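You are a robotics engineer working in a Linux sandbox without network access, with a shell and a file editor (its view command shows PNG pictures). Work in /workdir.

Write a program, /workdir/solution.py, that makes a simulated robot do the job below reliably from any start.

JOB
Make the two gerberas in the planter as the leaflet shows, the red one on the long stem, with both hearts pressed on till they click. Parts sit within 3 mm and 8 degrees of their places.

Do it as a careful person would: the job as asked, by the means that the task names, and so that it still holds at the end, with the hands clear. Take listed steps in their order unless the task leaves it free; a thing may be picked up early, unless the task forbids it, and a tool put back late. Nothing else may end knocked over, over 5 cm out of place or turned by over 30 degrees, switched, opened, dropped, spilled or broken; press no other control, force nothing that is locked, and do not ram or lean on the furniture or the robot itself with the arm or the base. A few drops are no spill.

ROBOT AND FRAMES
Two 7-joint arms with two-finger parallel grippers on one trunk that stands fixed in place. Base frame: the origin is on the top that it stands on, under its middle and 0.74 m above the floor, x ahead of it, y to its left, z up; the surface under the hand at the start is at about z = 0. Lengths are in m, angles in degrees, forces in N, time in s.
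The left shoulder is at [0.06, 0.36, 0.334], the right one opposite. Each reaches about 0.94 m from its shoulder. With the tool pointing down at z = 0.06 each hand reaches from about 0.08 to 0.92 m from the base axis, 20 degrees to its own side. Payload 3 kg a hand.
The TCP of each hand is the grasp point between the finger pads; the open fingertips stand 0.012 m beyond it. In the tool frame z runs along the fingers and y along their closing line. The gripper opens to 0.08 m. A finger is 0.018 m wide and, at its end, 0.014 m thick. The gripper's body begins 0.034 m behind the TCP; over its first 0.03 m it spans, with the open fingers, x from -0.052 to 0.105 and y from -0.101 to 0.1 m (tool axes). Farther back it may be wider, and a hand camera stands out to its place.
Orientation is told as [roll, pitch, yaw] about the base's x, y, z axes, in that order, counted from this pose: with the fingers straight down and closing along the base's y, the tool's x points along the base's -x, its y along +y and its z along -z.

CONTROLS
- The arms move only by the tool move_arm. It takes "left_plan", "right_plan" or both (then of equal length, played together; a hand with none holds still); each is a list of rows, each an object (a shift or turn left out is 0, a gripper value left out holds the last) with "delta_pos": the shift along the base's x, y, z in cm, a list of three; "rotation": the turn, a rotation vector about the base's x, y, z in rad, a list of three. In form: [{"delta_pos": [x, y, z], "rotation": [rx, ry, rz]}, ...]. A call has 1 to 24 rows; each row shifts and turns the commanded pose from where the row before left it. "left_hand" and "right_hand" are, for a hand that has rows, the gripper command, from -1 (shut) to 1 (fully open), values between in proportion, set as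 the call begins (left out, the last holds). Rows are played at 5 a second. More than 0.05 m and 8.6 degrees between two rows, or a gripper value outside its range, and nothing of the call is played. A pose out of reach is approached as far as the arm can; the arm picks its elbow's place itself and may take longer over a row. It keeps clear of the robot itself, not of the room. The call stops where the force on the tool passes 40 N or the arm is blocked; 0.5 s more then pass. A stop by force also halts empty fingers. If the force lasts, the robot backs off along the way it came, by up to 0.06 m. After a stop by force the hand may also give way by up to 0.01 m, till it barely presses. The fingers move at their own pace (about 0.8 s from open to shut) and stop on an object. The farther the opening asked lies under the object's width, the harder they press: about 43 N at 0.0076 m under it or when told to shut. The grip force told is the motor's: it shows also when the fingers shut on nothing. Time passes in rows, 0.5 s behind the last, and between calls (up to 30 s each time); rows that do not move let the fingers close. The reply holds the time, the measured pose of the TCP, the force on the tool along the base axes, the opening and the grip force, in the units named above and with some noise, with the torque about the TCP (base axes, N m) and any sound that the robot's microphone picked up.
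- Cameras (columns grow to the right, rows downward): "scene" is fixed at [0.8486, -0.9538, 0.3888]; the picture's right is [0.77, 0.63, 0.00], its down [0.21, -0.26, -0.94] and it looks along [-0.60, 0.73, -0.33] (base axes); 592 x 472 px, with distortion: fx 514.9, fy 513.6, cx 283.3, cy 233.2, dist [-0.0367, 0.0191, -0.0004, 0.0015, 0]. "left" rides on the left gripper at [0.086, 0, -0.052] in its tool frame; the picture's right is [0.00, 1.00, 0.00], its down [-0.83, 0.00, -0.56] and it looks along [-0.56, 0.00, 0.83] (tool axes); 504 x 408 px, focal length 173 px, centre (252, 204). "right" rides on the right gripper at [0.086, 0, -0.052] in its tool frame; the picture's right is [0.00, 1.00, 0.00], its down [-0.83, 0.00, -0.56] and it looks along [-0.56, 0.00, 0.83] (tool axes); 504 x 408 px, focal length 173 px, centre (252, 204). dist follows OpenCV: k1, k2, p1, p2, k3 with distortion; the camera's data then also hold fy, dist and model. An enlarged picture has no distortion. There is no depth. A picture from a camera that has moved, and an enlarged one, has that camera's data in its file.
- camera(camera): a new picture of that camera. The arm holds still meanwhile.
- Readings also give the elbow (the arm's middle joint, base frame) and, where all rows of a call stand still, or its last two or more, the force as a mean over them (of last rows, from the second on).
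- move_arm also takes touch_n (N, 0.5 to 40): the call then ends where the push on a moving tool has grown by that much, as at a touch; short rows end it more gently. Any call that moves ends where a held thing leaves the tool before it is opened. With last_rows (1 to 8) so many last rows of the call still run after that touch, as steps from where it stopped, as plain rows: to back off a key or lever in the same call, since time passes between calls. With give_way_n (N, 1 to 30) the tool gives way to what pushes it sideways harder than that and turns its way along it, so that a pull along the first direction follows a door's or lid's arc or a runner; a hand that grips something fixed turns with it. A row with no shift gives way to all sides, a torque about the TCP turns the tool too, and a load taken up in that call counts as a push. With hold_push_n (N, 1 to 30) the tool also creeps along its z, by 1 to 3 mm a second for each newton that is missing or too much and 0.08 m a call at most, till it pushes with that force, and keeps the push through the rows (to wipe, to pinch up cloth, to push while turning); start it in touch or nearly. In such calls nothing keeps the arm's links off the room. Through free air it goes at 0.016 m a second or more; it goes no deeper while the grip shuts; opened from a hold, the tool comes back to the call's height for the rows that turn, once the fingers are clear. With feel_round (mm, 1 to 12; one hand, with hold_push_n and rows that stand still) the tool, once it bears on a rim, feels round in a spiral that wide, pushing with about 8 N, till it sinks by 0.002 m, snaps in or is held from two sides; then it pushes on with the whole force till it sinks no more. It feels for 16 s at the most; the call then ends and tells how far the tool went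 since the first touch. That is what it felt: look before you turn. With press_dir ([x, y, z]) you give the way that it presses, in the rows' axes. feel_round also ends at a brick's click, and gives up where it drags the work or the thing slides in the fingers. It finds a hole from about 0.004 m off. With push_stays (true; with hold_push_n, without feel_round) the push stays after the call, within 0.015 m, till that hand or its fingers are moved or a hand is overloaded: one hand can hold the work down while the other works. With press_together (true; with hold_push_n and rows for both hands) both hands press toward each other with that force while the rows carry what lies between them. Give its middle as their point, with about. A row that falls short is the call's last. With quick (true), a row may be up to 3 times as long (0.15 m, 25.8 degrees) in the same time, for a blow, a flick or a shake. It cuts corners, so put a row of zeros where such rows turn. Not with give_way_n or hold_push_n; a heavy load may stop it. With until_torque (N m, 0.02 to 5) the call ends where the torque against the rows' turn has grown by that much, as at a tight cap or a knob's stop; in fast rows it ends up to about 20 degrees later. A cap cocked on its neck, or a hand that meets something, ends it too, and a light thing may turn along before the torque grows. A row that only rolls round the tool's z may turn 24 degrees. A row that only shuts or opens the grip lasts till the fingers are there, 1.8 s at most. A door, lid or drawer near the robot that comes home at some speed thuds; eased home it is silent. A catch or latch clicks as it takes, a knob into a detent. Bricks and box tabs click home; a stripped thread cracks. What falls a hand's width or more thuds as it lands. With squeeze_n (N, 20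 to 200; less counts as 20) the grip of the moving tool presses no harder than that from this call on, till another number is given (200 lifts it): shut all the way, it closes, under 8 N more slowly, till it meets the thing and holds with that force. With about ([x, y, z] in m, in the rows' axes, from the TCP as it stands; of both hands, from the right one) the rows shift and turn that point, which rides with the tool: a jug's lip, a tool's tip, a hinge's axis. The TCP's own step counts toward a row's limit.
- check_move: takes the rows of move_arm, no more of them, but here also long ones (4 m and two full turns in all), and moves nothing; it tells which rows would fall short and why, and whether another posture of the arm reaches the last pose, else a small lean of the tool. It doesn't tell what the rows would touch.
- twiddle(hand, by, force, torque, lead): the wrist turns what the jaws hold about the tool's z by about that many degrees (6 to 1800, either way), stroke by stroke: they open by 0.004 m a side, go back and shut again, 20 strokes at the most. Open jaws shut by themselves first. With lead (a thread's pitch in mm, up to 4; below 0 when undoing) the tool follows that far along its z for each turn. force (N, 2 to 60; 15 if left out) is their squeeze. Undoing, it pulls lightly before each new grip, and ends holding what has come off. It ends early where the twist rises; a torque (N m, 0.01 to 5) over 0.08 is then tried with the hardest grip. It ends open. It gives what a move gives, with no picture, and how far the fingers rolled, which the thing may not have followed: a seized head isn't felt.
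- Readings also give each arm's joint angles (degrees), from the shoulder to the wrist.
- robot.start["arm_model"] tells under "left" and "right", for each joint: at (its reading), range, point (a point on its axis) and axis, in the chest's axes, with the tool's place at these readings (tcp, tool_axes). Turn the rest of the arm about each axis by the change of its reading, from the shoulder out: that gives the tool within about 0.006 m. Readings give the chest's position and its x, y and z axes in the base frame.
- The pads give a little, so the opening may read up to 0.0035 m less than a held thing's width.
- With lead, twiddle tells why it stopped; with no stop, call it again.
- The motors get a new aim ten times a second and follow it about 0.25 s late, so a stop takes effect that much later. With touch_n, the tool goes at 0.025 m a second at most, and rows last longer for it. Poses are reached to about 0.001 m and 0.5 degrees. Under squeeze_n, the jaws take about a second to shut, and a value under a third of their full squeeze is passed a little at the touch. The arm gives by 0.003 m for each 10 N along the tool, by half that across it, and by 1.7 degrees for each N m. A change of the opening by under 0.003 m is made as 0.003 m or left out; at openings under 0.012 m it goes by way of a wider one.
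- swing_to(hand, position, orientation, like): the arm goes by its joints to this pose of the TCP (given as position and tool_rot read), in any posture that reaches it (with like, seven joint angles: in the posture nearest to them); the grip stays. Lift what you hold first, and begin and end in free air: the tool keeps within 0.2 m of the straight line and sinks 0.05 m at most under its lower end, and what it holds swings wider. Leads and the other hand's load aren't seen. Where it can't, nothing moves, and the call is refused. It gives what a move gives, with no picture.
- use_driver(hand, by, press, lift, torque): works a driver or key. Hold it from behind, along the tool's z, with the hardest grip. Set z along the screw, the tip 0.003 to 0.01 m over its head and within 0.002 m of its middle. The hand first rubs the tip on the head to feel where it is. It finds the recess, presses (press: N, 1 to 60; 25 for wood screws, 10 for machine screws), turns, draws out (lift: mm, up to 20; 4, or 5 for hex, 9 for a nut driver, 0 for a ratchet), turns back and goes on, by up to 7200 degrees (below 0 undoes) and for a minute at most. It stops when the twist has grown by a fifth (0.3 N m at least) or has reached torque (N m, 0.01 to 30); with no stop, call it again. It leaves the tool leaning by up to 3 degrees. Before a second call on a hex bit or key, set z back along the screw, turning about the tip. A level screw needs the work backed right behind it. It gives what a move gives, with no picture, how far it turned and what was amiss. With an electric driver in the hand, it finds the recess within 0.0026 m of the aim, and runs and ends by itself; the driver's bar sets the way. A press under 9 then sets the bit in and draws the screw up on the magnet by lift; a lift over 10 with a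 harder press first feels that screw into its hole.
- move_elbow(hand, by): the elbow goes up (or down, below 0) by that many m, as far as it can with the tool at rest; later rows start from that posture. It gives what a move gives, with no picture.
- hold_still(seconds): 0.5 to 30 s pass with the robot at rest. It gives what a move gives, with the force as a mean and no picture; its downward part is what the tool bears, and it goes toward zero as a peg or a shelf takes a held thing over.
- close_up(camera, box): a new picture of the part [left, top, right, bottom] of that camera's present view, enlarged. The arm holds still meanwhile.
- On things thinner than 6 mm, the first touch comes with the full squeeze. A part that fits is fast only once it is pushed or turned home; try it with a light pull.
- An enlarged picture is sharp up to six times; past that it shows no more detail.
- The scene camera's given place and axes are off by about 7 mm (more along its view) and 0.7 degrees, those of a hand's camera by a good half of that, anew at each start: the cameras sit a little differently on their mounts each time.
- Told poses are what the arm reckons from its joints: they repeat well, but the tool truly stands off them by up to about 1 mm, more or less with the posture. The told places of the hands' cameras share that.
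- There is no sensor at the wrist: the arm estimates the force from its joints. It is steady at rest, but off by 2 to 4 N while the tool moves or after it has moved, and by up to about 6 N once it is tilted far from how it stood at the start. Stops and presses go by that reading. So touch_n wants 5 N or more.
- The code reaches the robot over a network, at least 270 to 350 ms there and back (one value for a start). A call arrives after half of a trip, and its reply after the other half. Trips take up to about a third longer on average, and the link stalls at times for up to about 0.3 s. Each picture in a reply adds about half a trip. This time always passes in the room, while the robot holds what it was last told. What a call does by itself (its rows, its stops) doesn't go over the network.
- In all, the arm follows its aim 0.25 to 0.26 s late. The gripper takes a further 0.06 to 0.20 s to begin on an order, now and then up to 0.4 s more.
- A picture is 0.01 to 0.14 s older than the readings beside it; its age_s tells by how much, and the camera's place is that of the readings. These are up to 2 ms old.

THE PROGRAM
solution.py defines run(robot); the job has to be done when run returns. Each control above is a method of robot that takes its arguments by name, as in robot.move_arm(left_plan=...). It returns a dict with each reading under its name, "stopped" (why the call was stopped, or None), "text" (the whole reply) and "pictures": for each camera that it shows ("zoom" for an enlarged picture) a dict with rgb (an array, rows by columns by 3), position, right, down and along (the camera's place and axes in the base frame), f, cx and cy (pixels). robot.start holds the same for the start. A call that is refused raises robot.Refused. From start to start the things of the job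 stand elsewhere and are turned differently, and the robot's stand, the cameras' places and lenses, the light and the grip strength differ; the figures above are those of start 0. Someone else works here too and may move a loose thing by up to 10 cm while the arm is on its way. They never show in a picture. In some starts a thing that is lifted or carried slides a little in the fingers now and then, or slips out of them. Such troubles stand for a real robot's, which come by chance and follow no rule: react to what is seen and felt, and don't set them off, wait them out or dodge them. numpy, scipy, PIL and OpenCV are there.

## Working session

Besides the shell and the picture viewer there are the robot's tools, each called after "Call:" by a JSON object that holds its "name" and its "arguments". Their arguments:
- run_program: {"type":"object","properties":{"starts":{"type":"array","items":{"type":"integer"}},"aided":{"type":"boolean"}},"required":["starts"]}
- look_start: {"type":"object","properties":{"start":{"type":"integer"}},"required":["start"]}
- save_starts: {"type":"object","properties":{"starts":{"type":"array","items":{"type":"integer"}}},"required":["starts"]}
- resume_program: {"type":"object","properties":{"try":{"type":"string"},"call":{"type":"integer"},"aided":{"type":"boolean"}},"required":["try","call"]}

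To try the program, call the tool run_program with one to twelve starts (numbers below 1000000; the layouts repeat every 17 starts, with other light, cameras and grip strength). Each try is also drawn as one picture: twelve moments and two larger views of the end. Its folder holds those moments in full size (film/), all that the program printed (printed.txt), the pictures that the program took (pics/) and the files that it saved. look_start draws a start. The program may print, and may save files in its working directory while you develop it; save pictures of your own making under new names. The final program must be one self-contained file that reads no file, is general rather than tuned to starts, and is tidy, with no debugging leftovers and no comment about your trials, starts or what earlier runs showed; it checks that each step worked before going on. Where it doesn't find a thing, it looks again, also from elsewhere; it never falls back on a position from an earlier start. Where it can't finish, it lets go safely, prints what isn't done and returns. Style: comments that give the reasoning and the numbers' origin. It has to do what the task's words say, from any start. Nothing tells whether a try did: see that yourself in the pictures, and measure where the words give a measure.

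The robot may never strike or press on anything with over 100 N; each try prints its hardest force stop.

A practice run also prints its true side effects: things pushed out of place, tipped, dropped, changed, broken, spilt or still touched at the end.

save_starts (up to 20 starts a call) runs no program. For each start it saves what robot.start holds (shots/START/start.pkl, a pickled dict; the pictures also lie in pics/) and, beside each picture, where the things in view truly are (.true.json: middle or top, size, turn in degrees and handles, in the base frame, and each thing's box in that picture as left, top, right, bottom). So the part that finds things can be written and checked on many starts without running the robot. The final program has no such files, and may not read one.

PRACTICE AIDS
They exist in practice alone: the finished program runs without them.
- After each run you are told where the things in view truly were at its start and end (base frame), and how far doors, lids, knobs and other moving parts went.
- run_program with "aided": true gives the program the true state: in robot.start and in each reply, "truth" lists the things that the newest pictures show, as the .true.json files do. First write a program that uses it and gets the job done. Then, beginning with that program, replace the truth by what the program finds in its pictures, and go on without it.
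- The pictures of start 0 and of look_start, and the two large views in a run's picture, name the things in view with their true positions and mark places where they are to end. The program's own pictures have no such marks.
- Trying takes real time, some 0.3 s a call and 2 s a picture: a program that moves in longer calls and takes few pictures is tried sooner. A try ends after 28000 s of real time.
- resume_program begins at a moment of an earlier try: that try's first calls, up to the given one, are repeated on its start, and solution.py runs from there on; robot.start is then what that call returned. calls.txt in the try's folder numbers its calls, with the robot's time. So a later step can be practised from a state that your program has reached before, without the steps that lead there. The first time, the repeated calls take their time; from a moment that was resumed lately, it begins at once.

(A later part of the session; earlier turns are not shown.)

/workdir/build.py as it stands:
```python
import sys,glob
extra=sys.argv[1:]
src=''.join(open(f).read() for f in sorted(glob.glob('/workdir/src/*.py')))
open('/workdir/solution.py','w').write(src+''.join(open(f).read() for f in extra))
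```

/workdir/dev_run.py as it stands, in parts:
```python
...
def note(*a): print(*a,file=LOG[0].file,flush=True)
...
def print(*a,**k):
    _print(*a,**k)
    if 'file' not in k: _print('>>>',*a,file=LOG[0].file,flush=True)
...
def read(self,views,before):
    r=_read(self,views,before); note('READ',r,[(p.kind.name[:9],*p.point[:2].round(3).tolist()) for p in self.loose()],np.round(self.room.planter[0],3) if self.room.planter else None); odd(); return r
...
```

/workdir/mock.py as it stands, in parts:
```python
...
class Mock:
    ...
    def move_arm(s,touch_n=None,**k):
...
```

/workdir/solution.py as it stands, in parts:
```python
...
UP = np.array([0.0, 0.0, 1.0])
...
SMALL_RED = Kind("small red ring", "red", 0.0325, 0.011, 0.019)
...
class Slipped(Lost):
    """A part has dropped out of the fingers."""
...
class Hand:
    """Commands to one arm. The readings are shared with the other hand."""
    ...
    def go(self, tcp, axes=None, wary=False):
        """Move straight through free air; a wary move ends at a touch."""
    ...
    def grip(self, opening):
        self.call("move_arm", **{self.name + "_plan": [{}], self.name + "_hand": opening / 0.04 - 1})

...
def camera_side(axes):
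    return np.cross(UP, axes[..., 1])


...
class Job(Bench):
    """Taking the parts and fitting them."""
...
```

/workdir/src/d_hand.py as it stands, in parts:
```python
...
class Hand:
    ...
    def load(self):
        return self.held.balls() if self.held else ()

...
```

```bash
cd /workdir && cat src/a_kin.py src/e_find.py
```

```text
from collections import namedtuple

import cv2
import numpy as np
from scipy.ndimage import map_coordinates
from scipy.optimize import least_squares, minimize
from scipy.sparse.csgraph import dijkstra
from scipy.spatial.transform import Rotation

UP = np.array([0.0, 0.0, 1.0])
CLOSING = np.array([0.0, 1.0, 0.0])         # the fingers' closing line, in the tool's axes
TOOL_DOWN = np.diag([-1.0, 1.0, -1.0])      # the tool's axes at roll = pitch = yaw = 0


# ---------------------------------------------------------------- geometry

def unit(v):
    v = np.asarray(v, float)
    return v / np.maximum(np.linalg.norm(v, axis=-1, keepdims=True), 1e-12)


def dot(a, b):
    return np.sum(a * b, axis=-1)


def turn(axis, angle):
    """Rotation matrices about the coordinate axis 0, 1 or 2; the angle may be an array."""
    angle = np.asarray(angle, float)
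    i, j = (axis + 1) % 3, (axis + 2) % 3
    m = np.zeros(angle.shape + (3, 3))
    m[..., axis, axis] = 1
    m[..., i, i] = m[..., j, j] = np.cos(angle)
    m[..., j, i] = np.sin(angle)
    m[..., i, j] = -np.sin(angle)
    return m


def tool_axes(yaw, pitch=0.0):
    """The tool turned by yaw and leaning about its closing line; a pitch above 0 lifts the camera."""
    return turn(2, yaw) @ turn(1, pitch) @ TOOL_DOWN


def roll_pitch_yaw(axes):
    """The tool's axes as the robot tells them, in degrees."""
    m = axes @ TOOL_DOWN
    yaw = np.arctan2(m[1, 0], m[0, 0])
    m = turn(2, -yaw) @ m
    return np.degrees([np.arctan2(-m[1, 2], m[1, 1]), np.arctan2(-m[2, 0], m[0, 0]), yaw]).tolist()


def heading(angle):
    return np.array([np.cos(angle), np.sin(angle), 0.0])


def circle(count):
    return np.array([heading(2 * np.pi * k / count) for k in range(count)])


def level(v):
    return v * np.array([1.0, 1.0, 0.0])


def apart(a, b):
    """Distance along the table."""
    return np.linalg.norm(level(a - b), axis=-1)


def across(axis):
    """Two unit vectors square to an axis."""
    first = unit(np.cross(axis, np.eye(3)[np.argmin(abs(axis))]))
    return np.array([first, np.cross(axis, first)])


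def tipped(axis):
    """A rotation that takes the upright to an axis."""
    return np.column_stack([*across(axis), axis])


# ---------------------------------------------------------------- the arms

class Arm:
    """Kinematics and outline of one arm. Joint angles are in radians and unmirrored."""

    def __init__(self, name, start):
        model = start["arm_model"][name]
        point, axis = np.array(model["point"]), np.array(model["axis"])
        self.name = name
        self.shoulder = np.array(start["chest position"]) + point[0]
        # One arm is the other's mirror image, and counts its roll joints the other way round.
        mirror = np.sign(axis[0][2])
        self.sign = np.array([mirror, 1, mirror, 1, mirror, 1, mirror])
        limits = np.radians(model["range"]) * self.sign[:, None]
        self.low, self.high = limits.min(1), limits.max(1)
        self.upper = np.linalg.norm(point[2] - point[1])
        self.crank = np.linalg.norm(point[3] - point[2])
        self.fore = abs((point[4] - point[3]) @ axis[4])
        self.length = abs((np.array(model["tcp"]) - point[5]) @ axis[6])
        self.offset = np.linalg.norm(np.cross(point[6] - point[5], axis[6]))
        # The elbow is kept 15 degrees short of straight, lest it snap through; that costs 1 cm of reach.
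        self.low[3] = np.arctan2(self.crank, self.upper) + np.arctan2(self.crank, self.fore) + np.radians(15)

    def frames(self, q):
        """Origin and axes of the seven links; the last is the tool's, with the TCP as origin."""
        q = np.asarray(q, float)
        steps = [(0, 0, 0), (0, 0, 0), (0, 0, self.upper), (self.crank, 0, 0),
                 (-self.crank, 0, self.fore), (0, 0, 0), (-self.offset, 0, self.length)]
        p, r, out = self.shoulder + np.zeros(q.shape[:-1] + (3,)), np.eye(3), []
        for k, step in enumerate(steps):
            p = p + r @ np.array(step, float)
            r = r @ turn(1 if k % 2 else 2, q[..., k])
            out.append((p, r))
        return out

    def facing(self, tcp, z):
        """The way square to the tool's z that, seen from above, leads to the shoulder."""
        back = level(self.shoulder - tcp)
        back = back - UP * (dot(back, z) / np.minimum(z[..., 2], -0.1))[..., None]
        return unit(back - z * dot(back, z)[..., None])

    def solve(self, tcp, axes, swivel):
        """Joints for tool poses (arrays broadcast), and their room to the nearest limit (below 0: none).

        The swivel turns the wrist about the tool's z, away from where it faces the shoulder;
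        that fixes the arm's one spare freedom, and 0 is the elbow straight up."""
        swivel = np.asarray(swivel, float)[..., None]
        x, z = axes[..., 0], axes[..., 2]
        back = self.facing(tcp, z)
        x6 = back * np.cos(swivel) + np.cross(z, back) * np.sin(swivel)
        y6 = np.cross(z, x6)
        z = z + 0 * x6
        reach = tcp - self.length * z + self.offset * x6 - self.shoulder
        d = np.linalg.norm(reach, axis=-1)
        a, b = np.hypot(self.upper, self.crank), np.hypot(self.fore, self.crank)
        bend_a, bend_b = np.arctan2(self.crank, self.upper), np.arctan2(self.crank, self.fore)
        cos_elbow = (d * d - a * a - b * b) / (2 * a * b)
        q4 = np.arccos(np.clip(cos_elbow, -1, 1)) + bend_a + bend_b
        # The forearm lies on a cone round the line from shoulder to wrist, square to the wrist's axis.
        cone = np.arccos(np.clip((d * d + b * b - a * a) / (2 * d * b), -1, 1)) + bend_b
        u = unit(reach)
        ux, uz = dot(u, x6), dot(u, z)
        cos_wrist = np.cos(cone) / np.hypot(ux, uz)
        q6 = np.arctan2(-ux, uz) - np.arccos(np.clip(cos_wrist, -1, 1))
        z5 = z * np.cos(q6)[..., None] - x6 * np.sin(q6)[..., None]
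        y4 = unit(np.cross(u, z5))
        x4 = np.cross(y4, z5)
        q5 = np.arctan2(-dot(y6, x4), dot(y6, y4))
        z3 = z5 * np.cos(q4)[..., None] - x4 * np.sin(q4)[..., None]
        q7 = np.arctan2(dot(x, y6), dot(x, x6))
        q7 = (q7 - self.low[6] + 0.2) % (2 * np.pi) + self.low[6] - 0.2
        # Of the two shoulder postures take the one that faces the wrist.
        side = np.where(dot(z3[..., :2], reach[..., :2]) < 0, -1.0, 1.0)
        q1 = np.arctan2(side * z3[..., 1], side * z3[..., 0])
        q2 = side * np.arccos(np.clip(z3[..., 2], -1, 1))
        y2 = np.stack([-np.sin(q1), np.cos(q1), 0 * q1], -1)
        q3 = np.arctan2(-dot(y4, np.cross(y2, z3)), dot(y4, y2))
        q = np.stack(np.broadcast_arrays(q1, q2, q3, q4, q5, q6, q7), -1)
        return q, np.where((abs(cos_elbow) < 1) & (abs(cos_wrist) < 1), self.play(q), -1.0)

    def play(self, q):
        return np.minimum(q - self.low, self.high - q).min(-1)

    def track(self, q, shift):
        """Joints after the tool has gone straight by a shift, as in rows, where the arm moves them as little as it can.

        Also their least room on the way; none near a dead point, where they have to rush and the arm
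        would swing its elbow wide. Elsewhere a joint turns by under 5 degrees for a centimetre."""
        def step(q):
            frames = self.frames(q)
            axis = np.stack([axes[..., 1 if k % 2 else 2] for k, (_, axes) in enumerate(frames)], -2)
            lever = frames[6][0][..., None, :] - np.stack([origin for origin, _ in frames], -2)
            rates = np.concatenate([np.cross(axis, lever), axis], -1)
            return (rates @ np.linalg.solve(np.swapaxes(rates, -1, -2) @ rates + 1e-8 * np.eye(6), twist))[..., 0]

        count = int(np.linalg.norm(shift, axis=-1).max() / 0.035) + 1
        twist, room = np.concatenate([shift, 0 * shift], -1)[..., None] / count, self.play(q)
        for _ in range(count):
            change = step(q + step(q) / 2)
            q = q + change
            calm = abs(change).max(-1) < 0.01 + 9 * np.linalg.norm(shift, axis=-1) / count
            room = np.where(calm, np.minimum(room, self.play(q)), -1.0)
        return q, room

    def balls(self, q, opening=0.05, load=()):
        """Middles and radii of balls that cover the arm, and the link that each belongs to.
        The fingers count as link 7; the load, given as (x, y, z, radius) in the tool's axes, as link 8."""
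        fingers = [(7, x, side * (opening / 2 + out), z, radius) for side in (-1, 1)
                   for x, out, z, radius in FINGER_BALLS]
        table = np.array(ARM_BALLS + fingers + [(8, *ball) for ball in load])
        link = table[:, 0].astype(int)
        table[link < 6, 2] *= self.sign[0]
        middles = [origin[..., None, :] + table[np.minimum(link, 6) == k, 1:4] @ np.swapaxes(axes, -1, -2)
                   for k, (origin, axes) in enumerate(self.frames(q))]
        return np.concatenate(middles, -2), table[:, 4], link


# (link, x, y, z, radius) in the links' axes, as the castings and the hand measure in the scene camera.
ARM_BALLS = (
    [(0, 0, y, z, 0.062) for y, z in ((0, -0.16), (-0.01, -0.1), (-0.04, -0.04), (-0.07, 0))]
    + [(1, 0, y, z, 0.06) for y, z in ((0.07, 0), (0.04, 0.05), (0, 0.11), (0, 0.17))]
    + [(2, x, y, z, 0.058) for x, y, z in ((0, 0, -0.09), (0.035, 0.03, -0.04), (0.082, 0.055, 0))]
    + [(3, x, y, z, 0.058) for x, y, z in ((0, -0.055, 0), (-0.04, -0.03, 0.04), (-0.082, 0, 0.09))]
    + [(4, 0, y, z, r) for y, z, r in ((0, -0.23, 0.058), (0.035, -0.18, 0.05), (0.065, -0.13, 0.04),
                                       (0.08, -0.07, 0.042), (0.08, 0, 0.05), (0.035, 0, 0.05))]
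    + [(5, x, 0, z, r) for x, z, r in ((0, 0, 0.055), (-0.088, -0.03, 0.052), (-0.088, 0.02, 0.052),
                                       (-0.088, 0.07, 0.048))]
    + [(6, 0, y, -0.054, 0.022) for y in (-0.079, -0.053, -0.026, 0, 0.026, 0.053, 0.079)]
    + [(6, 0, y, -0.08, 0.028) for y in (-0.073, -0.037, 0, 0.037, 0.073)]
    + [(6, x, y, -0.043, 0.01) for x in (-0.009, 0.009) for y in (-0.092, 0.092)]
    + [(6, -0.036, 0, -0.06, 0.021), (6, -0.036, 0, -0.076, 0.021), (6, 0.092, 0, -0.062, 0.023),
       (6, 0.065, 0, -0.095, 0.016), (6, 0, 0, -0.12, 0.046), (6, 0, -0.06, -0.122, 0.026),
       (6, 0, 0.06, -0.122, 0.026)])
# (x, distance outward from the pad, z, radius): a finger is 18 mm wide and thickens towards its root.
FINGER_BALLS = ((0, 0.007, 0.002, 0.01), (0, 0.009, -0.01, 0.012), (0, 0.014, -0.025, 0.015))


def to_box(points, middle, axes, half):
    """Distance from points to a box (below 0 inside)."""
    over = abs((points - middle) @ axes) - half
    return np.linalg.norm(np.maximum(over, 0), axis=-1) + np.minimum(over.max(-1), 0)


def to_rod(points, a, b, radius):
    """Distance from points to a rod with round ends."""
    a, b = np.asarray(a, float), np.asarray(b, float)
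    t = np.clip((points - a) @ (b - a) / max((b - a) @ (b - a), 1e-12), 0, 1)
    return np.linalg.norm(points - a - t[..., None] * (b - a), axis=-1) - radius


def to_drum(points, foot, radius, height, axis=UP):
    """Distance from points to a cylinder."""
    up = (points - foot) @ axis
    side = np.linalg.norm(points - foot - up[..., None] * axis, axis=-1) - radius
    end = abs(up - height / 2) - height / 2
    return np.hypot(np.maximum(side, 0), np.maximum(end, 0)) + np.minimum(np.maximum(side, end), 0)


def to_mast(points):
    """Distance to the robot's camera mast on the base axis: foot, plate and leaning pole (measured in pictures)."""
    return np.minimum.reduce([
        to_drum(points, np.zeros(3), 0.05, 0.065), to_drum(points, np.zeros(3), 0.034, 0.09),
        to_box(points, np.array([-0.018, 0, 0.101]), np.eye(3), np.array([0.096, 0.025, 0.012])),
        to_rod(points, (0, 0, 0.11), (-0.19, 0, 0.95), 0.021)])


def to_plinth(points, shoulder):
    """Distance to the fixed casting under a shoulder, which reaches 0.155 m back."""
    foot = level(shoulder)
    return np.minimum.reduce([
        to_drum(points, foot, 0.062, 0.15), to_drum(points, foot, 0.078, 0.06),
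        to_box(points, foot + [-0.085, 0, 0.045], np.eye(3), np.array([0.07, 0.075, 0.045])),
        to_box(points, foot + [-0.085, 0, 0.008], np.eye(3), np.array([0.07, 0.097, 0.008]))])


def to_guard(points, shoulder):
    """Distance to the drum round an arm's foot that the robot itself keeps the hands out of (as check_move tells)."""
    return to_drum(points, level(shoulder), 0.098, 0.16)


# ---------------------------------------------------------------- finding things from high above

CELL = 0.002
GRID = np.moveaxis(np.mgrid[-0.2:0.95:CELL, -0.9:0.9:CELL, 0:1], 0, -1)[:, :, 0]      # all the table within reach
FELT = np.array([0.194, 0.054])             # the planter's green top, inside its frame
SOCKET_PITCH, HOLE_PITCH = 0.119, 0.1       # of the planter and of the block
FALL = 0.5                                  # a part may drop 0.2 m before the hand halts, and bounce 0.3 m farther


def features(view):
    """Rays to a picture's SIFT features, and their descriptors."""
    grey = cv2.cvtColor(view.rgb, cv2.COLOR_RGB2GRAY)
    size = 1000 / view.size[0]
    grey = cv2.resize(grey, None, fx=size, fy=size, interpolation=cv2.INTER_AREA if size < 1 else cv2.INTER_CUBIC)
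    spots, descriptors = cv2.SIFT_create(3000).detectAndCompute(grey, None)
    return view.rays((np.reshape([spot.pt for spot in spots], (-1, 2)) + 0.5) / size - 0.5), descriptors


def stereo(one, two):
    """The places of features that two views share."""
    (a, ours), (b, theirs), base = features(one), features(two), two.eye - one.eye
    if min(len(a), len(b)) < 2:
        return np.zeros((0, 3))
    # Partners lie in one plane with both eyes, up to the cameras' errors of about 1.5 degrees.
    possible = (abs(unit(np.cross(a, base)) @ b.T) < 0.025).astype(np.uint8)
    pairs = [best[0] for best in cv2.BFMatcher().knnMatch(ours, theirs, 2, mask=possible)
             if len(best) == 2 and best[0].distance < 0.7 * best[1].distance]
    a, b = a[[pair.queryIdx for pair in pairs]], b[[pair.trainIdx for pair in pairs]]
    cos = dot(a, b)
    depth = (a @ base - cos * (b @ base)) / np.maximum(1 - cos * cos, 1e-6)
    return (one.eye + a * depth[:, None])[(depth > 0) & (cos < 0.996)]


def find_leaflet(pairs):
    """The leaflet, from pairs of views: most features lie on its print, in a plane of known lean."""
    points = np.vstack([stereo(*pair) for pair in pairs])
    points = points[(points[:, 2] > 0.015) & (points[:, 2] < LEAFLET_HEIGHT + 0.01) & (apart(points, 0) < 1.2)]
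    if len(points) < 40:
        return None
    setback = points[:, 2] * np.tan(LEAFLET_LEAN)

    def off(x):
        return points @ heading(x[0]) - setback - x[1]

    guess = max(((yaw, offset) for yaw in np.radians(np.arange(-120, 121, 3)) for offset in np.arange(0.1, 1, 0.008)),
                key=lambda x: (abs(off(x)) < 0.008).sum())
    yaw, offset = least_squares(off, guess, loss="cauchy", f_scale=0.004).x
    back = heading(yaw)
    along = points[abs(off((yaw, offset))) < 0.012] @ np.cross(UP, back)
    along = max((along[abs(along - middle) < LEAFLET_WIDTH / 2] for middle in along), key=len, default=along)
    if len(along) < 40:
        return None
    first, last = np.percentile(along, [1, 99])
    # Where the print hasn't all been seen, the rest of it may lie to either side.
    half = LEAFLET_WIDTH - 0.01 - (last - first) / 2
    return back * offset + np.cross(UP, back) * (first + last) / 2, back, half


def work_area(room, points):
    """Whether table places lie within the arms' reach and before the strip along the wall."""
    middle, back, _ = room.leaflet
    return ((points - middle) @ back < STORE_FRONT + 0.02) & (apart(points, 0) < 0.92)


class Chart:
    """A view with its colours counted from the table's own, which takes out the light's cast."""

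    def __init__(self, view, room):
        self.view = view
        self.free = work_area(room, GRID)
        # The leaflet has flowers and hearts printed on it.
        self.cover(room.leaflet_corners())
        table = GRID[::3, ::3][(self.free & (GRID[..., 0] > 0) & (apart(GRID, 0) < 0.7))[::3, ::3]]
        table = np.log(self.sample(table[None])[0] + 10.0)
        # In any light the table is paler than the kit's wood and petals, which may fill most of a close view.
        table = table[(table.min(1) > np.log(30)) & (np.ptp(table, axis=1) < 0.42)]
        self.white = np.median(table, axis=0) if len(table) > 5 else np.full(3, np.log(200.0))

    def sample(self, points):
        pixels = self.view.pixels(points).astype(np.float32)
        return cv2.remap(self.view.rgb, pixels[..., 0], pixels[..., 1], cv2.INTER_LINEAR)

    def shows(self, colour, points=None):
        """Where a two-dimensional array of places, or else the picture, has a colour. The limits lie midway
        between the things' logarithms of red over green, green over blue and brightness (given in brackets)."""
        rgb = self.view.rgb if points is None else self.sample(points)
        r, g, b = np.moveaxis(np.log(rgb + np.float32(10)) - self.white, -1, 0)
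        warm, yellow, bright = r - g, g - b, np.maximum(r, g)
        tests = {"red": [warm > 0.55],                                                          # (1.0, -0.1, 0)
                 "yellow": [yellow > 0.7, warm > -0.05, warm < 0.55, bright > -0.4],            # (0.2, 1.1, 0.1)
                 "green": [warm < -0.12, yellow > 0.03],                                        # (-0.3, 0.3, -0.5)
                 "brown": [warm > 0.05, warm < 0.55, yellow > 0, bright < -0.35],               # (0.2, 0.2, -0.7)
                 "wood": [warm > 0.1, warm < 0.4, yellow > 0.08, yellow < 0.4, bright > -0.6],  # (0.2, 0.2, -0.15)
                 "table": [abs(warm) < 0.1, abs(yellow) < 0.15, bright > -0.45]}
        return np.logical_and.reduce(tests[colour])

    def cover(self, corners):
        """Leave out what lies behind a convex thing with these corners."""
        flat = self.view.at_height(self.view.pixels(corners), 0.005)
        cells = np.clip((flat - GRID[0, 0])[:, 1::-1] / CELL, -9999, 9999).round().astype(np.int32)
        self.free = cv2.fillConvexPoly(self.free.astype(np.uint8), cv2.convexHull(cells), 0) > 0

    def strange(self, colour, room):
        """A picture that is 1 where a colour shows, but only 0.5 where something known may account for it."""
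        planter, felt = box_corners(room.planter, PLANTER + 0.004), box_corners(room.planter, np.append(FELT, 0))
        known = [] if colour == "red" else [(planter[1::2], 0.5)] if colour == "green" else [(planter, 0.5), (felt, 1)]
        known += [(part.corners(), 0.5) for part in room.parts if colour in (part.kind.colour, "brown")]
        if colour == "brown" and room.block:
            known.append((box_corners(room.block, BLOCK + [0.016, 0.016, 0.004]), 0.5))
        weight = np.ones(self.view.rgb.shape[:2], np.float32)
        for corners, value in known + [(room.leaflet_corners(), 0.5)]:
            cv2.fillConvexPoly(weight, cv2.convexHull(np.clip(self.view.pixels(corners), -9999, 9999).astype(np.int32)), value)
        # The heart's golden prickles leave small holes in its brown.
        return weight * cv2.morphologyEx(self.shows(colour).astype(np.uint8), cv2.MORPH_CLOSE, np.ones((5, 5)))

    def mask(self, colour, height):
        """Where the plane at a height shows a colour, but for what is covered."""
        points = GRID + height * UP
        eye = self.view.eye
        behind = ((eye + (points - eye) * (eye[2] - 0.005) / (eye[2] - height) - GRID[0, 0]) / CELL).astype(np.float32)
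        free = cv2.remap(self.free.astype(np.uint8), behind[..., 1], behind[..., 0], cv2.INTER_NEAREST)
        return self.shows(colour, points) * free.astype(np.float32)

    def discs(self, kind, height):
        """(score, place) for the blobs of a kind's size and colour, with none of that colour round them."""
        radius = np.hypot(*np.mgrid[-30:31, -30:31]) * CELL - kind.radius
        score = contrast(self.mask(kind.colour, height), radius < -0.002, (radius > 0.003) & (radius < 0.012))
        # A sepal ring's leaves fill two thirds of their circle.
        score /= 0.65 if kind is SEPAL else 1
        found = []
        while score.max() > 0.6:
            place = GRID.reshape(-1, 3)[score.argmax()]
            # Things on the floor beyond the table's edge have no table round them.
            round_it = place + (kind.radius + 0.015) * circle(24)[None]
            if height > 0.05 or self.shows("table", round_it).mean() > 0.4:
                found.append((score.max(), place))
            score[apart(GRID, place) < kind.radius + 0.01] = 0
        return found

    def oblong(self, colour, height, size, known):
        """Score, middle and yaw of the best rectangle of a colour.
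        A half hidden one fits in many places, so the known place, if any, has a head start."""
        mask, best = self.mask(colour, height), (0, GRID[0, 0], known[1] if known else 0)
        offsets = np.moveaxis(np.mgrid[-56:57, -56:57], 0, -1) * CELL
        for step, count in ((10, 9), (1.5, 4)):
            for yaw in best[2] + np.radians(step) * np.arange(-count, count + 1):
                over = (abs(offsets @ turn(2, yaw)[:2, :2]) - size / 2).max(-1)
                score = contrast(mask, over < 0, (over > 0.002) & (over < 0.012))
                if known and abs(np.sin(yaw - known[1])) < 0.04:
                    score += 0.08 * (apart(GRID, known[0]) < 0.004)
                best = max(best, (score.max(), GRID.reshape(-1, 3)[score.argmax()], yaw), key=lambda option: option[0])
        return best

    def stem(self, kind, feet):
        """For stems standing at these places: how green their length is, and how bare beyond their ends."""
        def green(heights):
            return self.shows("green", feet[:, None] + heights[:, None] * UP).mean(1)

        beyond = np.r_[np.linspace(0, 0.018, 6), kind.height + np.linspace(0.012, 0.035, 8)]
        return green(np.linspace(BLOCK[2] + 0.005, kind.height, 30)) - 0.5 * green(beyond)


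def contrast(mask, inside, outside):
    return cv2.filter2D(mask, -1, inside / inside.sum() - outside / outside.sum(), borderType=cv2.BORDER_CONSTANT)


def find_box(charts, colour, height, size, known):
    """Middle and yaw of a box from the views that show it about as well as the best one, or None."""
    found = sorted((chart.oblong(colour, height, size, known) for chart in charts), key=lambda option: -option[0])
    score, middle, yaw = found[0]
    found = [option for option in found if option[0] > score - 0.1 and apart(option[1], middle) < 0.025]
    if score < 0.5:
        return None
    return np.mean([option[1] for option in found], axis=0), np.angle(sum(np.exp(2j * option[2]) for option in found)) / 2


def find_stems(charts, block, kinds):
    """Stems of these kinds in the block's two holes, as far as they show."""
    near = np.mgrid[-0.014:0.0141:0.001, -0.014:0.0141:0.001, 0:1].reshape(3, -1).T
    found = {}
    for side in (-1, 1):
        feet = level(block[0]) + side * HOLE_PITCH / 2 * heading(block[1]) + near
        for kind in kinds:
            # Each view may be off by a few millimetres, so each finds its own best place.
            scores = [chart.stem(kind, feet) - 8 * apart(near, 0) for chart in charts]
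            weights = np.array([max(score.max(), 0.01) ** 4 for score in scores])
            foot = np.average([feet[score.argmax()] for score in scores], axis=0, weights=weights)
            found[side, kind] = np.mean([score.max() for score in scores]), Part(kind, foot + kind.height * UP)
    options = [[found[key] for key in zip(sides, kinds)] for sides in ((-1, 1), (1, -1))]
    return [part for score, part in max(options, key=lambda option: sum(score for score, _ in option)) if score > 0.3]


def find_discs(charts, kind, count, foot=0.0):
    """The best so many rings or hearts of a kind that lie at a height."""
    widest = foot + (0.007 if kind is HEART else 0.003)
    sightings = sorted((disc for chart in charts for disc in chart.discs(kind, widest)), key=lambda disc: -disc[0])
    parts = []
    while sightings and len(parts) < count:
        score, place = sightings[0]
        same = [p for s, p in sightings if s > score - 0.1 and apart(p, place) < 0.025]
        parts.append(Part(kind, np.mean(same, axis=0) + (foot + kind.height) * UP))
        sightings = [(s, p) for s, p in sightings if apart(p, place) > 0.025]
    return parts
```

```bash
cd /workdir && cat > dev_inject2.py <<'E'

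# ---- development only: let parts fall over their flower on purpose
_push=Hand.push; SEEN={}
def push(self,shift,force):
    up=[f.name for f in __import__('traceback').extract_stack()]
    if self.held and 'lower' in up:
        kind=self.held.kind; key=(kind,len(JOB[0].flowers[0]),len(JOB[0].flowers[1])); n=SEEN[key]=SEEN.get(key,0)+1
        if n==1:
            mode='beside' if kind in BESIDE and key[1]>key[2] else 'aligned' if key[1]==key[2] else 'threaded'
            note('>>> INJECT',kind.name,mode)
            if mode=='threaded': _push(self,-.007*UP,7)
            if mode=='beside': self.go(self.tcp+.012*UP+.035*camera_side(self.axes))
            self.robot.move_arm(**{self.name+'_plan':[{}],self.name+'_hand':(self.held.width+.01)/.04-1}); self.grip(0)
            if self.held: self.held=None; raise Slipped('injected')
    return _push(self,shift,force)
Hand.push=push
JOB=[]; _work=Job.work
def work(self): JOB.append(self); _work(self)
Job.work=work
BESIDE=(SMALL_RED,)
E
python3 build.py dev_truth.py dev_log.py dev_run.py dev_inject2.py && python3 -c "import ast;ast.parse(open('solution.py').read())"
```

```text
(no output)
```

Call:
{"name": "run_program", "arguments": {"starts": [130,121], "aided": true}}

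```text
start 130: the program ran to its end; ended at 1074 s after 650 calls; force stops 0; side effects: none; picture: runs/035_start130/film.png
truly, at the start (base frame, m): stick planter middle [0.248, -0.26, 0.026], turned 121.0 degrees; long green stem middle [0.34, -0.107, 0.083], turned 56.0 degrees; green sepal ring middle [0.13, -0.074, 0.006], turned -73.0 degrees; large red petal ring middle [0.19, 0.042, 0.006], turned 139.0 degrees; small red petal ring middle [0.54, -0.18, 0.006], turned 129.0 degrees; short green stem middle [0.423, -0.163, 0.066], turned 56.0 degrees; green sepal ring middle [0.564, -0.347, 0.006], turned -102.0 degrees; large yellow petal ring middle [0.589, -0.496, 0.006], turned 49.0 degrees; small yellow petal ring middle [0.056, 0.12, 0.006], turned 38.0 degrees; brown flower heart middle [0.346, 0.064, 0.007], turned 22.0 degrees; brown flower heart middle [0.5, -0.42, 0.007], turned 4.0 degrees; leaflet middle [0.602, 0.016, 0.133], turned -48.0 degrees; stem block middle [0.381, -0.135, 0.015], turned -34.0 degrees
truly, at the end (base frame, m): stick planter middle [0.248, -0.26, 0.026], turned 121.0 degrees; long green stem middle [0.218, -0.211, 0.103], turned 57.0 degrees; green sepal ring middle [0.277, -0.311, 0.116], turned -18.0 degrees; large red petal ring middle [0.218, -0.211, 0.162], turned 164.0 degrees; small red petal ring middle [0.218, -0.211, 0.173], turned 26.0 degrees; short green stem middle [0.277, -0.31, 0.086], turned -8.0 degrees; green sepal ring middle [0.218, -0.211, 0.151], turned -93.0 degrees; large yellow petal ring middle [0.278, -0.31, 0.127], turned 51.0 degrees; small yellow petal ring middle [0.278, -0.31, 0.138], turned 7.0 degrees; brown flower heart middle [0.277, -0.31, 0.151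], turned -15.0 degrees; brown flower heart middle [0.218, -0.211, 0.186], turned 60.0 degrees
the short stem has slipped out of the fingers
the long stem has slipped out of the fingers
the fingers missed the sepal ring
the sepal ring has slipped out of the fingers
the sepal ring has slipped out of the fingers
the large yellow ring has slipped out of the fingers
the large red ring has slipped out of the fingers
the small yellow ring has slipped out of the fingers
the small red ring has slipped out of the fingers
the small red ring is not on its seat
the left arm would meet the robot itself
no free way for the left arm
no free way for the left arm
no free way for the right arm
no free way for the right arm
no free way for the right arm
the heart has slipped out of the fingers
injected
Both gerberas are made.

start 121: the program ran to its end; ended at 997 s after 657 calls; force stops 0; side effects: none; picture: runs/035_start121/film.png
truly, at the start (base frame, m): stick planter middle [0.337, 0.206, 0.026], turned -145.0 degrees; long green stem middle [0.409, 0.134, 0.083], turned -45.0 degrees; green sepal ring middle [0.48, 0.381, 0.006], turned -70.0 degrees; large red petal ring middle [0.185, 0.287, 0.006], turned 88.0 degrees; small red petal ring middle [0.313, -0.167, 0.006], turned -173.0 degrees; short green stem middle [0.338, 0.063, 0.066], turned -45.0 degrees; green sepal ring middle [0.175, 0.116, 0.006], turned 123.0 degrees; large yellow petal ring middle [0.277, -0.02, 0.006], turned -144.0 degrees; small yellow petal ring middle [0.588, 0.249, 0.006], turned 134.0 degrees; brown flower heart middle [0.443, 0.073, 0.007], turned 144.0 degrees; brown flower heart middle [0.105, 0.062, 0.007], turned 60.0 degrees; leaflet middle [0.582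, -0.028, 0.133], turned -135.0 degrees; stem block middle [0.373, 0.099, 0.015], turned -135.0 degrees
truly, at the end (base frame, m): stick planter middle [0.337, 0.206, 0.026], turned -145.0 degrees; long green stem middle [0.384, 0.239, 0.103], turned -53.0 degrees; green sepal ring middle [0.384, 0.239, 0.151], turned -46.0 degrees; large red petal ring middle [0.384, 0.239, 0.162], turned 30.0 degrees; small red petal ring middle [0.384, 0.239, 0.173], turned 5.0 degrees; short green stem middle [0.289, 0.172, 0.086], turned 0.0 degrees; green sepal ring middle [0.289, 0.173, 0.116], turned 129.0 degrees; large yellow petal ring middle [0.289, 0.173, 0.127], turned -66.0 degrees; small yellow petal ring middle [0.289, 0.173, 0.138], turned 45.0 degrees; brown flower heart middle [0.289, 0.172, 0.151], turned -172.0 degrees; brown flower heart middle [0.384, 0.239, 0.186], turned 52.0 degrees
the short stem has slipped out of the fingers
injected
the sepal ring has slipped out of the fingers
the sepal ring is not where it was
the sepal ring has slipped out of the fingers
the large yellow ring has slipped out of the fingers
the right hand has no room there
the right hand has no room there
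the large red ring has slipped out of the fingers
the small yellow ring has slipped out of the fingers
the small red ring has slipped out of the fingers
the small red ring is not on its seat
the heart has slipped out of the fingers
injected
Both gerberas are made.
```

```bash
cd /workdir && grep -n -B3 -A3 "no free way\|would meet" runs/035_start130/log.txt | cut -c1-230 | head -70; echo ------; grep -n -B6 -A8 "no room" runs/035_start121/log.txt | cut -c1-230 | head -50
```

```text
573-454 907s swing_to left swing<follow<travel t=685.8 [0.1527,0.0129,0.3] [-0.1,0.0,-74.4] F[0.4,-0.1,1.2] w=0.0799 q=[73,-32,2,155,1,57,0] dq=1.6  
574-455 909s swing_to left swing<follow<travel t=687.6 [0.1004,-0.1132,0.3124] [-0.1,0.0,-52.4] F[1.8,0.1,-0.5] w=0.0799 q=[82,-11,3,134,1,57,32] dq=2.9  
575-REFUSED swing_to it found no way there; nothing moved left [ 0.006 -0.224  0.284] [ 95.   9.  -0. 114.   0.  57.  65.]
576:456 910s check_move left trace<swing<follow  {'left hand would fall short': 'row 15, 16, 17, 18, 19, 20, 21, 22, 23, 24 (row 15: the arm would meet the other arm; short by 0.005 m and 1.0 degrees; no clear posture reaches the 
577:>>> the left arm would meet the robot itself
578-457 912s swing_to right swing<follow<rest t=690.2 [0.2376,-0.6686,0.7669] [0.1,0.1,-59.9] F[1.1,0.7,1.1] w=0.0306 q=[-56,-9,-3,57,0,131,0] dq=4.0  
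579-458 915s swing_to left swing<follow<travel t=692.5 [0.1594,-0.1132,0.2935] [6.5,-2.5,-60.0] F[-0.9,-0.3,0.5] w=0.0799 q=[50,-10,29,134,-3,54,21] dq=0.2  
580-459 917s swing_to left swing<follow<travel t=694.5 [0.2145,-0.1079,0.267] [11.5,-0.7,-68.5] F[-0.3,-1.4,0.6] w=0.0799 q=[20,-8,55,134,-7,51,10] dq=0.5  
--
585-464 929s swing_to right swing<follow<rest t=705.2 [0.3954,-0.4808,0.7668] [-0.1,0.2,-19.9] F[0.5,-0.2,1.4] w=0.0306 q=[-24,-8,3,57,0,132,0] dq=3.6  
586-465 943s swing_to left swing<follow<rest t=713.9 [0.4236,-0.0076,0.5559] [0.2,0.1,-60.6] F[0.9,-0.3,-0.3] w=0.0799 q=[36,-6,9,92,1,94,-16] dq=4.0  
587-466 945s swing_to left swing<follow<rest t=716.0 [0.3324,0.1311,0.767] [0.2,-0.1,-40.0] F[1.2,-0.9,-0.3] w=0.0799 q=[39,-9,1,58,0,131,0] dq=1.0  
588:>>> no free way for the left arm
589-467 959s move_arm left grip<look_round<examine t=724.2 [0.3323,0.1308,0.7668] [0.2,0.0,-40.1] F[1.2,-0.9,-0.3] w=0.0799 q=[39,-9,1,58,0,131,0]  
590:>>> no free way for the left arm
591-468 977s swing_to right swing<follow<rest t=736.3 [0.3949,-0.2376,0.7675] [0.0,-0.1,19.9] F[0.2,1.6,0.7] w=0.0306 q=[18,-9,1,57,0,131,0] dq=1.8  
592-469 979s swing_to left swing<follow<travel t=738.7 [0.408,0.0227,0.5083] [5.5,15.6,-46.2] F[-0.1,-0.6,2.2] w=0.0799 q=[40,-2,6,93,-5,105,-1] dq=11.0  
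593-470 981s swing_to left swing<follow<travel t=740.8 [0.3383,0.0471,0.2284] [4.0,30.8,-58.8] F[1.8,0.3,1.5] w=0.0799 q=[19,5,33,128,-10,79,-3] dq=0.6  
--
619-493 1027s swing_to left swing<follow<rest t=789.6 [0.4114,0.1696,0.3048] [-82.7,43.9,-168.2] F[2.6,2.5,-0.2] w=0.0799 q=[22,22,31,114,-45,129,-68] dq=0.5  
620-494 1028s swing_to left swing<follow<rest t=791.8 [0.4229,0.1098,0.5088] [-4.5,45.9,-74.5] F[1.9,1.2,0.6] w=0.0799 q=[29,7,18,85,-23,130,-34] dq=2.0  
621-495 1030s swing_to left swing<follow<rest t=793.6 [0.3326,0.1309,0.7672] [0.1,-0.1,-39.8] F[1.6,-0.8,0.2] w=0.0799 q=[37,-9,2,58,0,131,0] dq=2.6  
622:>>> no free way for the right arm
623:>>> no free way for the right arm
624:>>> no free way for the right arm
625-496 1084s swing_to right swing<follow<travel t=826.2 [0.1224,-0.0259,0.5371] [-1.2,27.9,75.9] F[1.2,2.1,3.5] w=0.0785 q=[63,-19,13,105,2,121,-1] dq=1.7  
626-497 1086s swing_to right swing<follow<travel t=828.7 [0.13,-0.2131,0.3005] [-9.8,55.9,51.2] F[1.2,3.9,4.3] w=0.0785 q=[43,-29,21,154,4,110,-1] dq=0.3  
627-498 1088s swing_to right swing<follow<travel t=830.9 [-0.0205,-0.1501,0.2348] [-0.1,28.5,65.0] F[1.4,3.3,3.6] w=0.0785 q=[50,-54,49,164,41,94,-1] dq=1.7  
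------
385-303 596s swing_to right swing<follow<travel t=452.9 [0.2921,-0.0847,0.45] [-0.1,0.1,49.9] F[0.1,0.0,0.2] w=0.0342 q=[48,-36,1,136,1,81,-1] dq=1.6  
386-304 599s swing_to right swing<follow<travel t=455.1 [0.3042,0.128,0.3282] [1.0,3.1,116.7] F[-0.8,-1.2,-0.4] w=0.0342 q=[53,1,11,117,-2,64,-52] dq=0.2  
387-305 601s swing_to right swing<follow<travel t=457.4 [0.2044,0.2873,0.1168] [0.1,-10.5,-180.0] F[-1.8,-0.3,0.1] w=0.0342 q=[55,39,23,98,-6,48,-102] dq=1.7  
388-306 601s check_move right can_go<approach<pick  {'right hand would fall short': "row 4, 5 (row 4: the arm would meet the robot's body; short by 0.008 m and 0.0 degrees; no clear posture reaches the last pose from here; it does
389-307 603s swing_to right swing<follow<travel t=459.2 [0.204,0.2874,0.1168] [0.0,-10.5,179.9] F[-1.7,-0.3,-0.1] w=0.0342 q=[55,39,23,98,-6,48,-102] dq=1.7  
390-308 603s check_move right can_go<approach<pick  {'right hand would fall short': "row 4, 5 (row 4: the arm would meet the robot's body; short by 0.006 m and 0.0 degrees; no clear posture reaches the last pose from here; it does
391:>>> the right hand has no room there
392-PICK large red ring [0.186 0.287 0.011] right worth 0.002 pitch 0.25 False tilt 0
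393-309 614s move_arm right grip<pick<pick t=467.0 [0.204,0.2874,0.1167] [0.0,-10.5,179.9] F[-1.6,-0.3,0.0] w=0.0746 q=[55,39,23,98,-6,48,-102]  
394-310 617s swing_to right swing<follow<travel t=469.4 [0.2489,0.2868,0.3526] [-0.3,-10.4,180.0] F[-0.8,0.5,-0.4] w=0.0746 q=[55,25,21,82,1,77,-106] dq=0.5  
395-311 619s swing_to right swing<follow<travel t=471.4 [0.1949,0.1418,0.4499] [-0.3,0.0,177.0] F[-1.2,-0.8,-1.1] w=0.0746 q=[73,-8,2,110,0,77,-102] dq=1.9  
396-312 621s swing_to right swing<follow<travel t=473.6 [0.2427,0.2266,0.2601] [4.7,5.5,-129.3] F[-0.2,-0.3,-0.7] w=0.0746 q=[57,15,18,112,-14,52,-148] dq=0.2  
397-313 623s swing_to right swing<follow<travel t=475.7 [0.2127,0.2678,0.1151] [0.0,14.3,-75.0] F[-0.6,-0.2,-0.2] w=0.0746 q=[39,37,37,114,-30,26,-192] dq=1.5  
398-314 624s check_move right can_go<approach<pick  {'right hand would fall short': "row 5 (row 5: the arm would meet the robot's body; short by 0.015 m and 0.0 degrees; no clear posture reaches the last pose from here; it does wi
399:>>> the right hand has no room there
400-PICK large red ring [0.186 0.287 0.011] left worth 0.001 pitch 0.68 False tilt 0
401-315 633s move_arm left grip<pick<pick t=482.0 [0.2887,0.087,0.7672] [0.2,0.2,-49.9] F[-1.0,-1.6,0.1] w=0.0315 q=[52,-8,-2,57,-1,132,0]  
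402-316 636s swing_to right swing<follow<rest t=485.1 [0.3293,0.2141,0.4285] [15.0,21.6,-105.6] F[-1.0,-0.4,-0.1] w=0.0746 q=[37,1,30,111,-18,46,-174] dq=1.9  
403-317 637s swing_to right swing<follow<rest t=486.9 [0.3938,0.0384,0.3003] [-0.1,0.4,-118.3] F[-0.9,-0.4,0.4] w=0.0746 q=[47,-3,3,127,0,56,-192] dq=3.2  
404-318 639s swing_to right swing<follow<rest t=488.9 [0.2914,-0.0841,0.4503] [0.1,0.2,-118.3] F[-0.7,1.1,-0.7] w=0.0746 q=[50,-36,0,136,0,80,-192] dq=0.5  
405-319 641s swing_to right swing<follow<rest t=492.2 [0.3356,-0.0839,0.6356] [0.1,0.3,140.9] F[-1.3,-0.4,0.0] w=0.0746 q=[44,-22,1,96,0,106,-96] dq=1.1  
406-320 644s swing_to right swing<follow<rest t=495.5 [0.3332,-0.1308,0.7672] [0.0,-0.2,40.0] F[-0.1,0.3,-0.5] w=0.0746 q=[34,-9,5,58,1,131,-1] dq=6.4  
407-321 645s swing_to left swing<follow<travel t=497.7 [0.2951,0.0712,0.6236] [-7.9,10.7,-46.0] F[-0.5,-1.3,0.0] w=0.0315 q=[15,-21,22,93,15,118,-5] dq=0.7  
```

View /workdir/start0/pics/000_left.png

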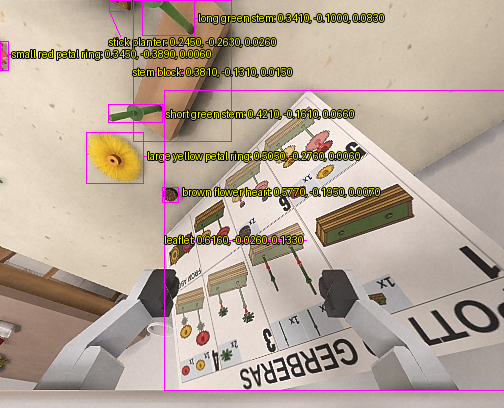

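View /workdir/runs/035_start121/film.png

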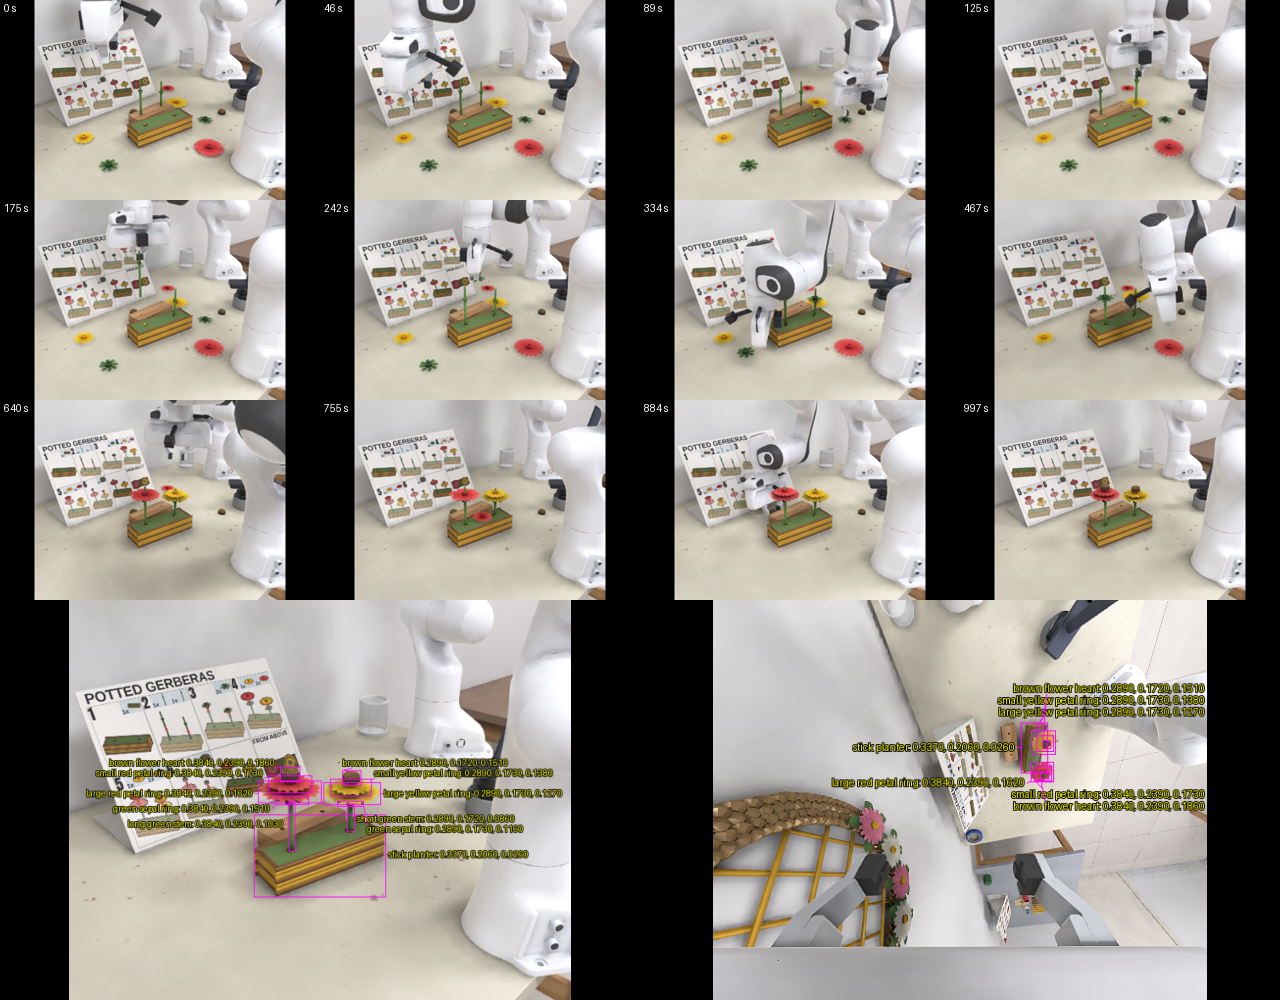

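```bash
cd /workdir && python3 - <<'E'
import glob,json,numpy as np
for s in range(17):
    T={}
    for f in glob.glob(f'shots/{s}/**/*.true.json',recursive=True):
        j=json.load(open(f)); j=j if isinstance(j,list) else j.get('things',j)
        for t in j: T[t['name']]=t
    if not T: continue
    p,l=T.get('stick planter'),T.get('leaflet')
    if p and l:
        c=np.array(p['centre']); yl=np.radians(l['yaw']); left=-np.array([np.cos(yl),np.sin(yl),0]); yp=np.radians(p['yaw']); ax=np.array([np.cos(yp),np.sin(yp),0])
        red=ax*np.sign(ax@np.cross([0,0,1],c))
        print(s,c[:2],p['yaw'],l['yaw'],'diff',round((p['yaw']-l['yaw']+180)%360-180),'red . leaflet-left %.2f'%(red@left),'red . planter x %.0f'%(red@ax))
E
ls pics | head; ls start0/pics; ls *.png
```

```text
0 [ 0.245 -0.263] 68.0 -45.0 diff 113 red . leaflet-left 0.39 red . planter x 1
1 [ 0.274 -0.184] 42.0 -41.0 diff 83 red . leaflet-left -0.12 red . planter x 1
2 [0.337 0.206] -145.0 -135.0 diff -10 red . leaflet-left 0.98 red . planter x -1
3 [ 0.22  -0.165] 72.0 -42.0 diff 114 red . leaflet-left 0.41 red . planter x 1
4 [0.273 0.178] -128.0 -131.0 diff 3 red . leaflet-left 1.00 red . planter x -1
5 [ 0.238 -0.271] 91.0 -45.0 diff 136 red . leaflet-left 0.72 red . planter x 1
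6 [0.178 0.099] -9.0 -91.0 diff 82 red . leaflet-left 0.14 red . planter x -1
7 [ 0.264 -0.294] -112.0 -48.0 diff -64 red . leaflet-left 0.44 red . planter x -1
8 [ 0.318 -0.226] 45.0 -47.0 diff 92 red . leaflet-left 0.03 red . planter x 1
9 [ 0.251 -0.226] -147.0 -38.0 diff -109 red . leaflet-left -0.33 red . planter x -1
10 [ 0.326 -0.204] -47.0 -43.0 diff -4 red . leaflet-left 1.00 red . planter x -1
11 [ 0.248 -0.26 ] 121.0 -48.0 diff 169 red . leaflet-left 0.98 red . planter x 1
12 [0.257 0.232] -7.0 -133.0 diff 126 red . leaflet-left -0.59 red . planter x -1
13 [ 0.316 -0.239] 93.0 -46.0 diff 139 red . leaflet-left 0.75 red . planter x 1
14 [ 0.245 -0.203] 37.0 -41.0 diff 78 red . leaflet-left -0.21 red . planter x 1
15 [ 0.237 -0.229] 56.0 -44.0 diff 100 red . leaflet-left 0.17 red . planter x 1
16 [0.281 0.282] 141.0 -141.0 diff -78 red . leaflet-left -0.21 red . planter x 1
000_left.json
000_left.png
000_right.json
000_right.png
000_scene.json
000_scene.png
g0.png
g1.png
g2.png
m1.png
m2.png
```

```bash
cd /workdir && ls runs | head -8; ls runs/001*/pics | head -40; grep -h "handles\|planter" -o shots/0/pics/000_scene.true.json | head; python3 -c "
import json;j=json.load(open('shots/0/pics/000_scene.true.json'));print(json.dumps(j)[:1500])"
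```

```text
002_start11
003_start11
004_start11
005_start5
006_start13
007_start10
008_start5
009_start5
planter
{"time_s": 0.0, "things": [{"name": "stick planter", "centre": [0.245, -0.263, 0.026], "size": [0.214, 0.074, 0.052], "yaw": 68.0, "tilt": 0, "foot_top_z": [0.0, 0.052], "box": [217, 224, 335, 280]}, {"name": "long green stem", "centre": [0.341, -0.1, 0.083], "size": [0.017, 0.017, 0.166], "yaw": 53.0, "tilt": 0, "foot_top_z": [0.0, 0.166], "box": [365, 171, 373, 238]}, {"name": "green sepal ring", "centre": [0.082, -0.2, 0.006], "size": [0.053, 0.051, 0.011], "yaw": 174.0, "tilt": 0, "foot_top_z": [0.0, 0.011], "box": [228, 230, 252, 238]}, {"name": "large red petal ring", "centre": [0.246, -0.012, 0.006], "size": [0.091, 0.087, 0.011], "yaw": 173.0, "tilt": 0, "foot_top_z": [0.0, 0.011], "box": [330, 223, 371, 237]}, {"name": "small red petal ring", "centre": [0.345, -0.389, 0.006], "size": [0.065, 0.061, 0.011], "yaw": -42.0, "tilt": 0, "foot_top_z": [0.0, 0.011], "box": [253, 291, 293, 310]}, {"name": "short green stem", "centre": [0.421, -0.161, 0.066], "size": [0.017, 0.017, 0.131], "yaw": 53.0, "tilt": 0, "foot_top_z": [0.0, 0.131], "box": [383, 203, 394, 256]}, {"name": "green sepal ring", "centre": [0.535, -0.541, 0.006], "size": [0.053, 0.051, 0.011], "yaw": 144.0, "tilt": 0, "foot_top_z": [0.0, 0.011], "box": [285, 378, 330, 406]}, {"name": "large yellow petal ring", "centre": [0.505, -0.276, 0.006], "size": [0.091, 0.087, 0.011], "yaw": 121.0, "tilt": 0, "foot_top_z": [0.0, 0.011], "box": [364, 292, 426, 319]}, {"name": "small yellow petal ring", "centre": [0.098,ls: cannot access 'runs/001*/pics': No such file or directory
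```

```bash
cd /workdir && cat > solution.py <<'E'
import numpy as np, cv2
def run(robot):
    T={t['name']:t for t in robot.start['truth']}
    p=robot.start['pictures']['scene']; ax=np.column_stack([p['right'],p['down'],p['along']])
    out=[]
    for name,r,offs in (('leaflet',45,[(-.1,.05),(.1,.05),(-.1,-.05),(.1,-.05)]),('stick planter',60,[(0,0)])):
        y=np.radians(T[name]['yaw'])
        for a,b in offs:
            c=np.array(T[name]['centre'])+a*np.array([np.cos(y),np.sin(y),0])+[0,0,b]
            l=(c-p['position'])@ax; u,v=l[:2]/l[2]*p['f']+[p['cx'],p['cy']]
            u=max(u,1.25*r)
            out.append(np.asarray(robot.close_up(camera='scene',box=[u-1.25*r,v-r,u+1.25*r,v+r])['pictures']['zoom']['rgb']))
    out=[cv2.resize(o,(560,448)) for o in out]+[np.zeros((448,560,3),np.uint8)]
    cv2.imwrite('leaf.png',np.vstack([np.hstack([out[1],out[0],out[4]]),np.hstack([out[3],out[2],out[5]])])[...,::-1])
E
```

```text
(no output)
```

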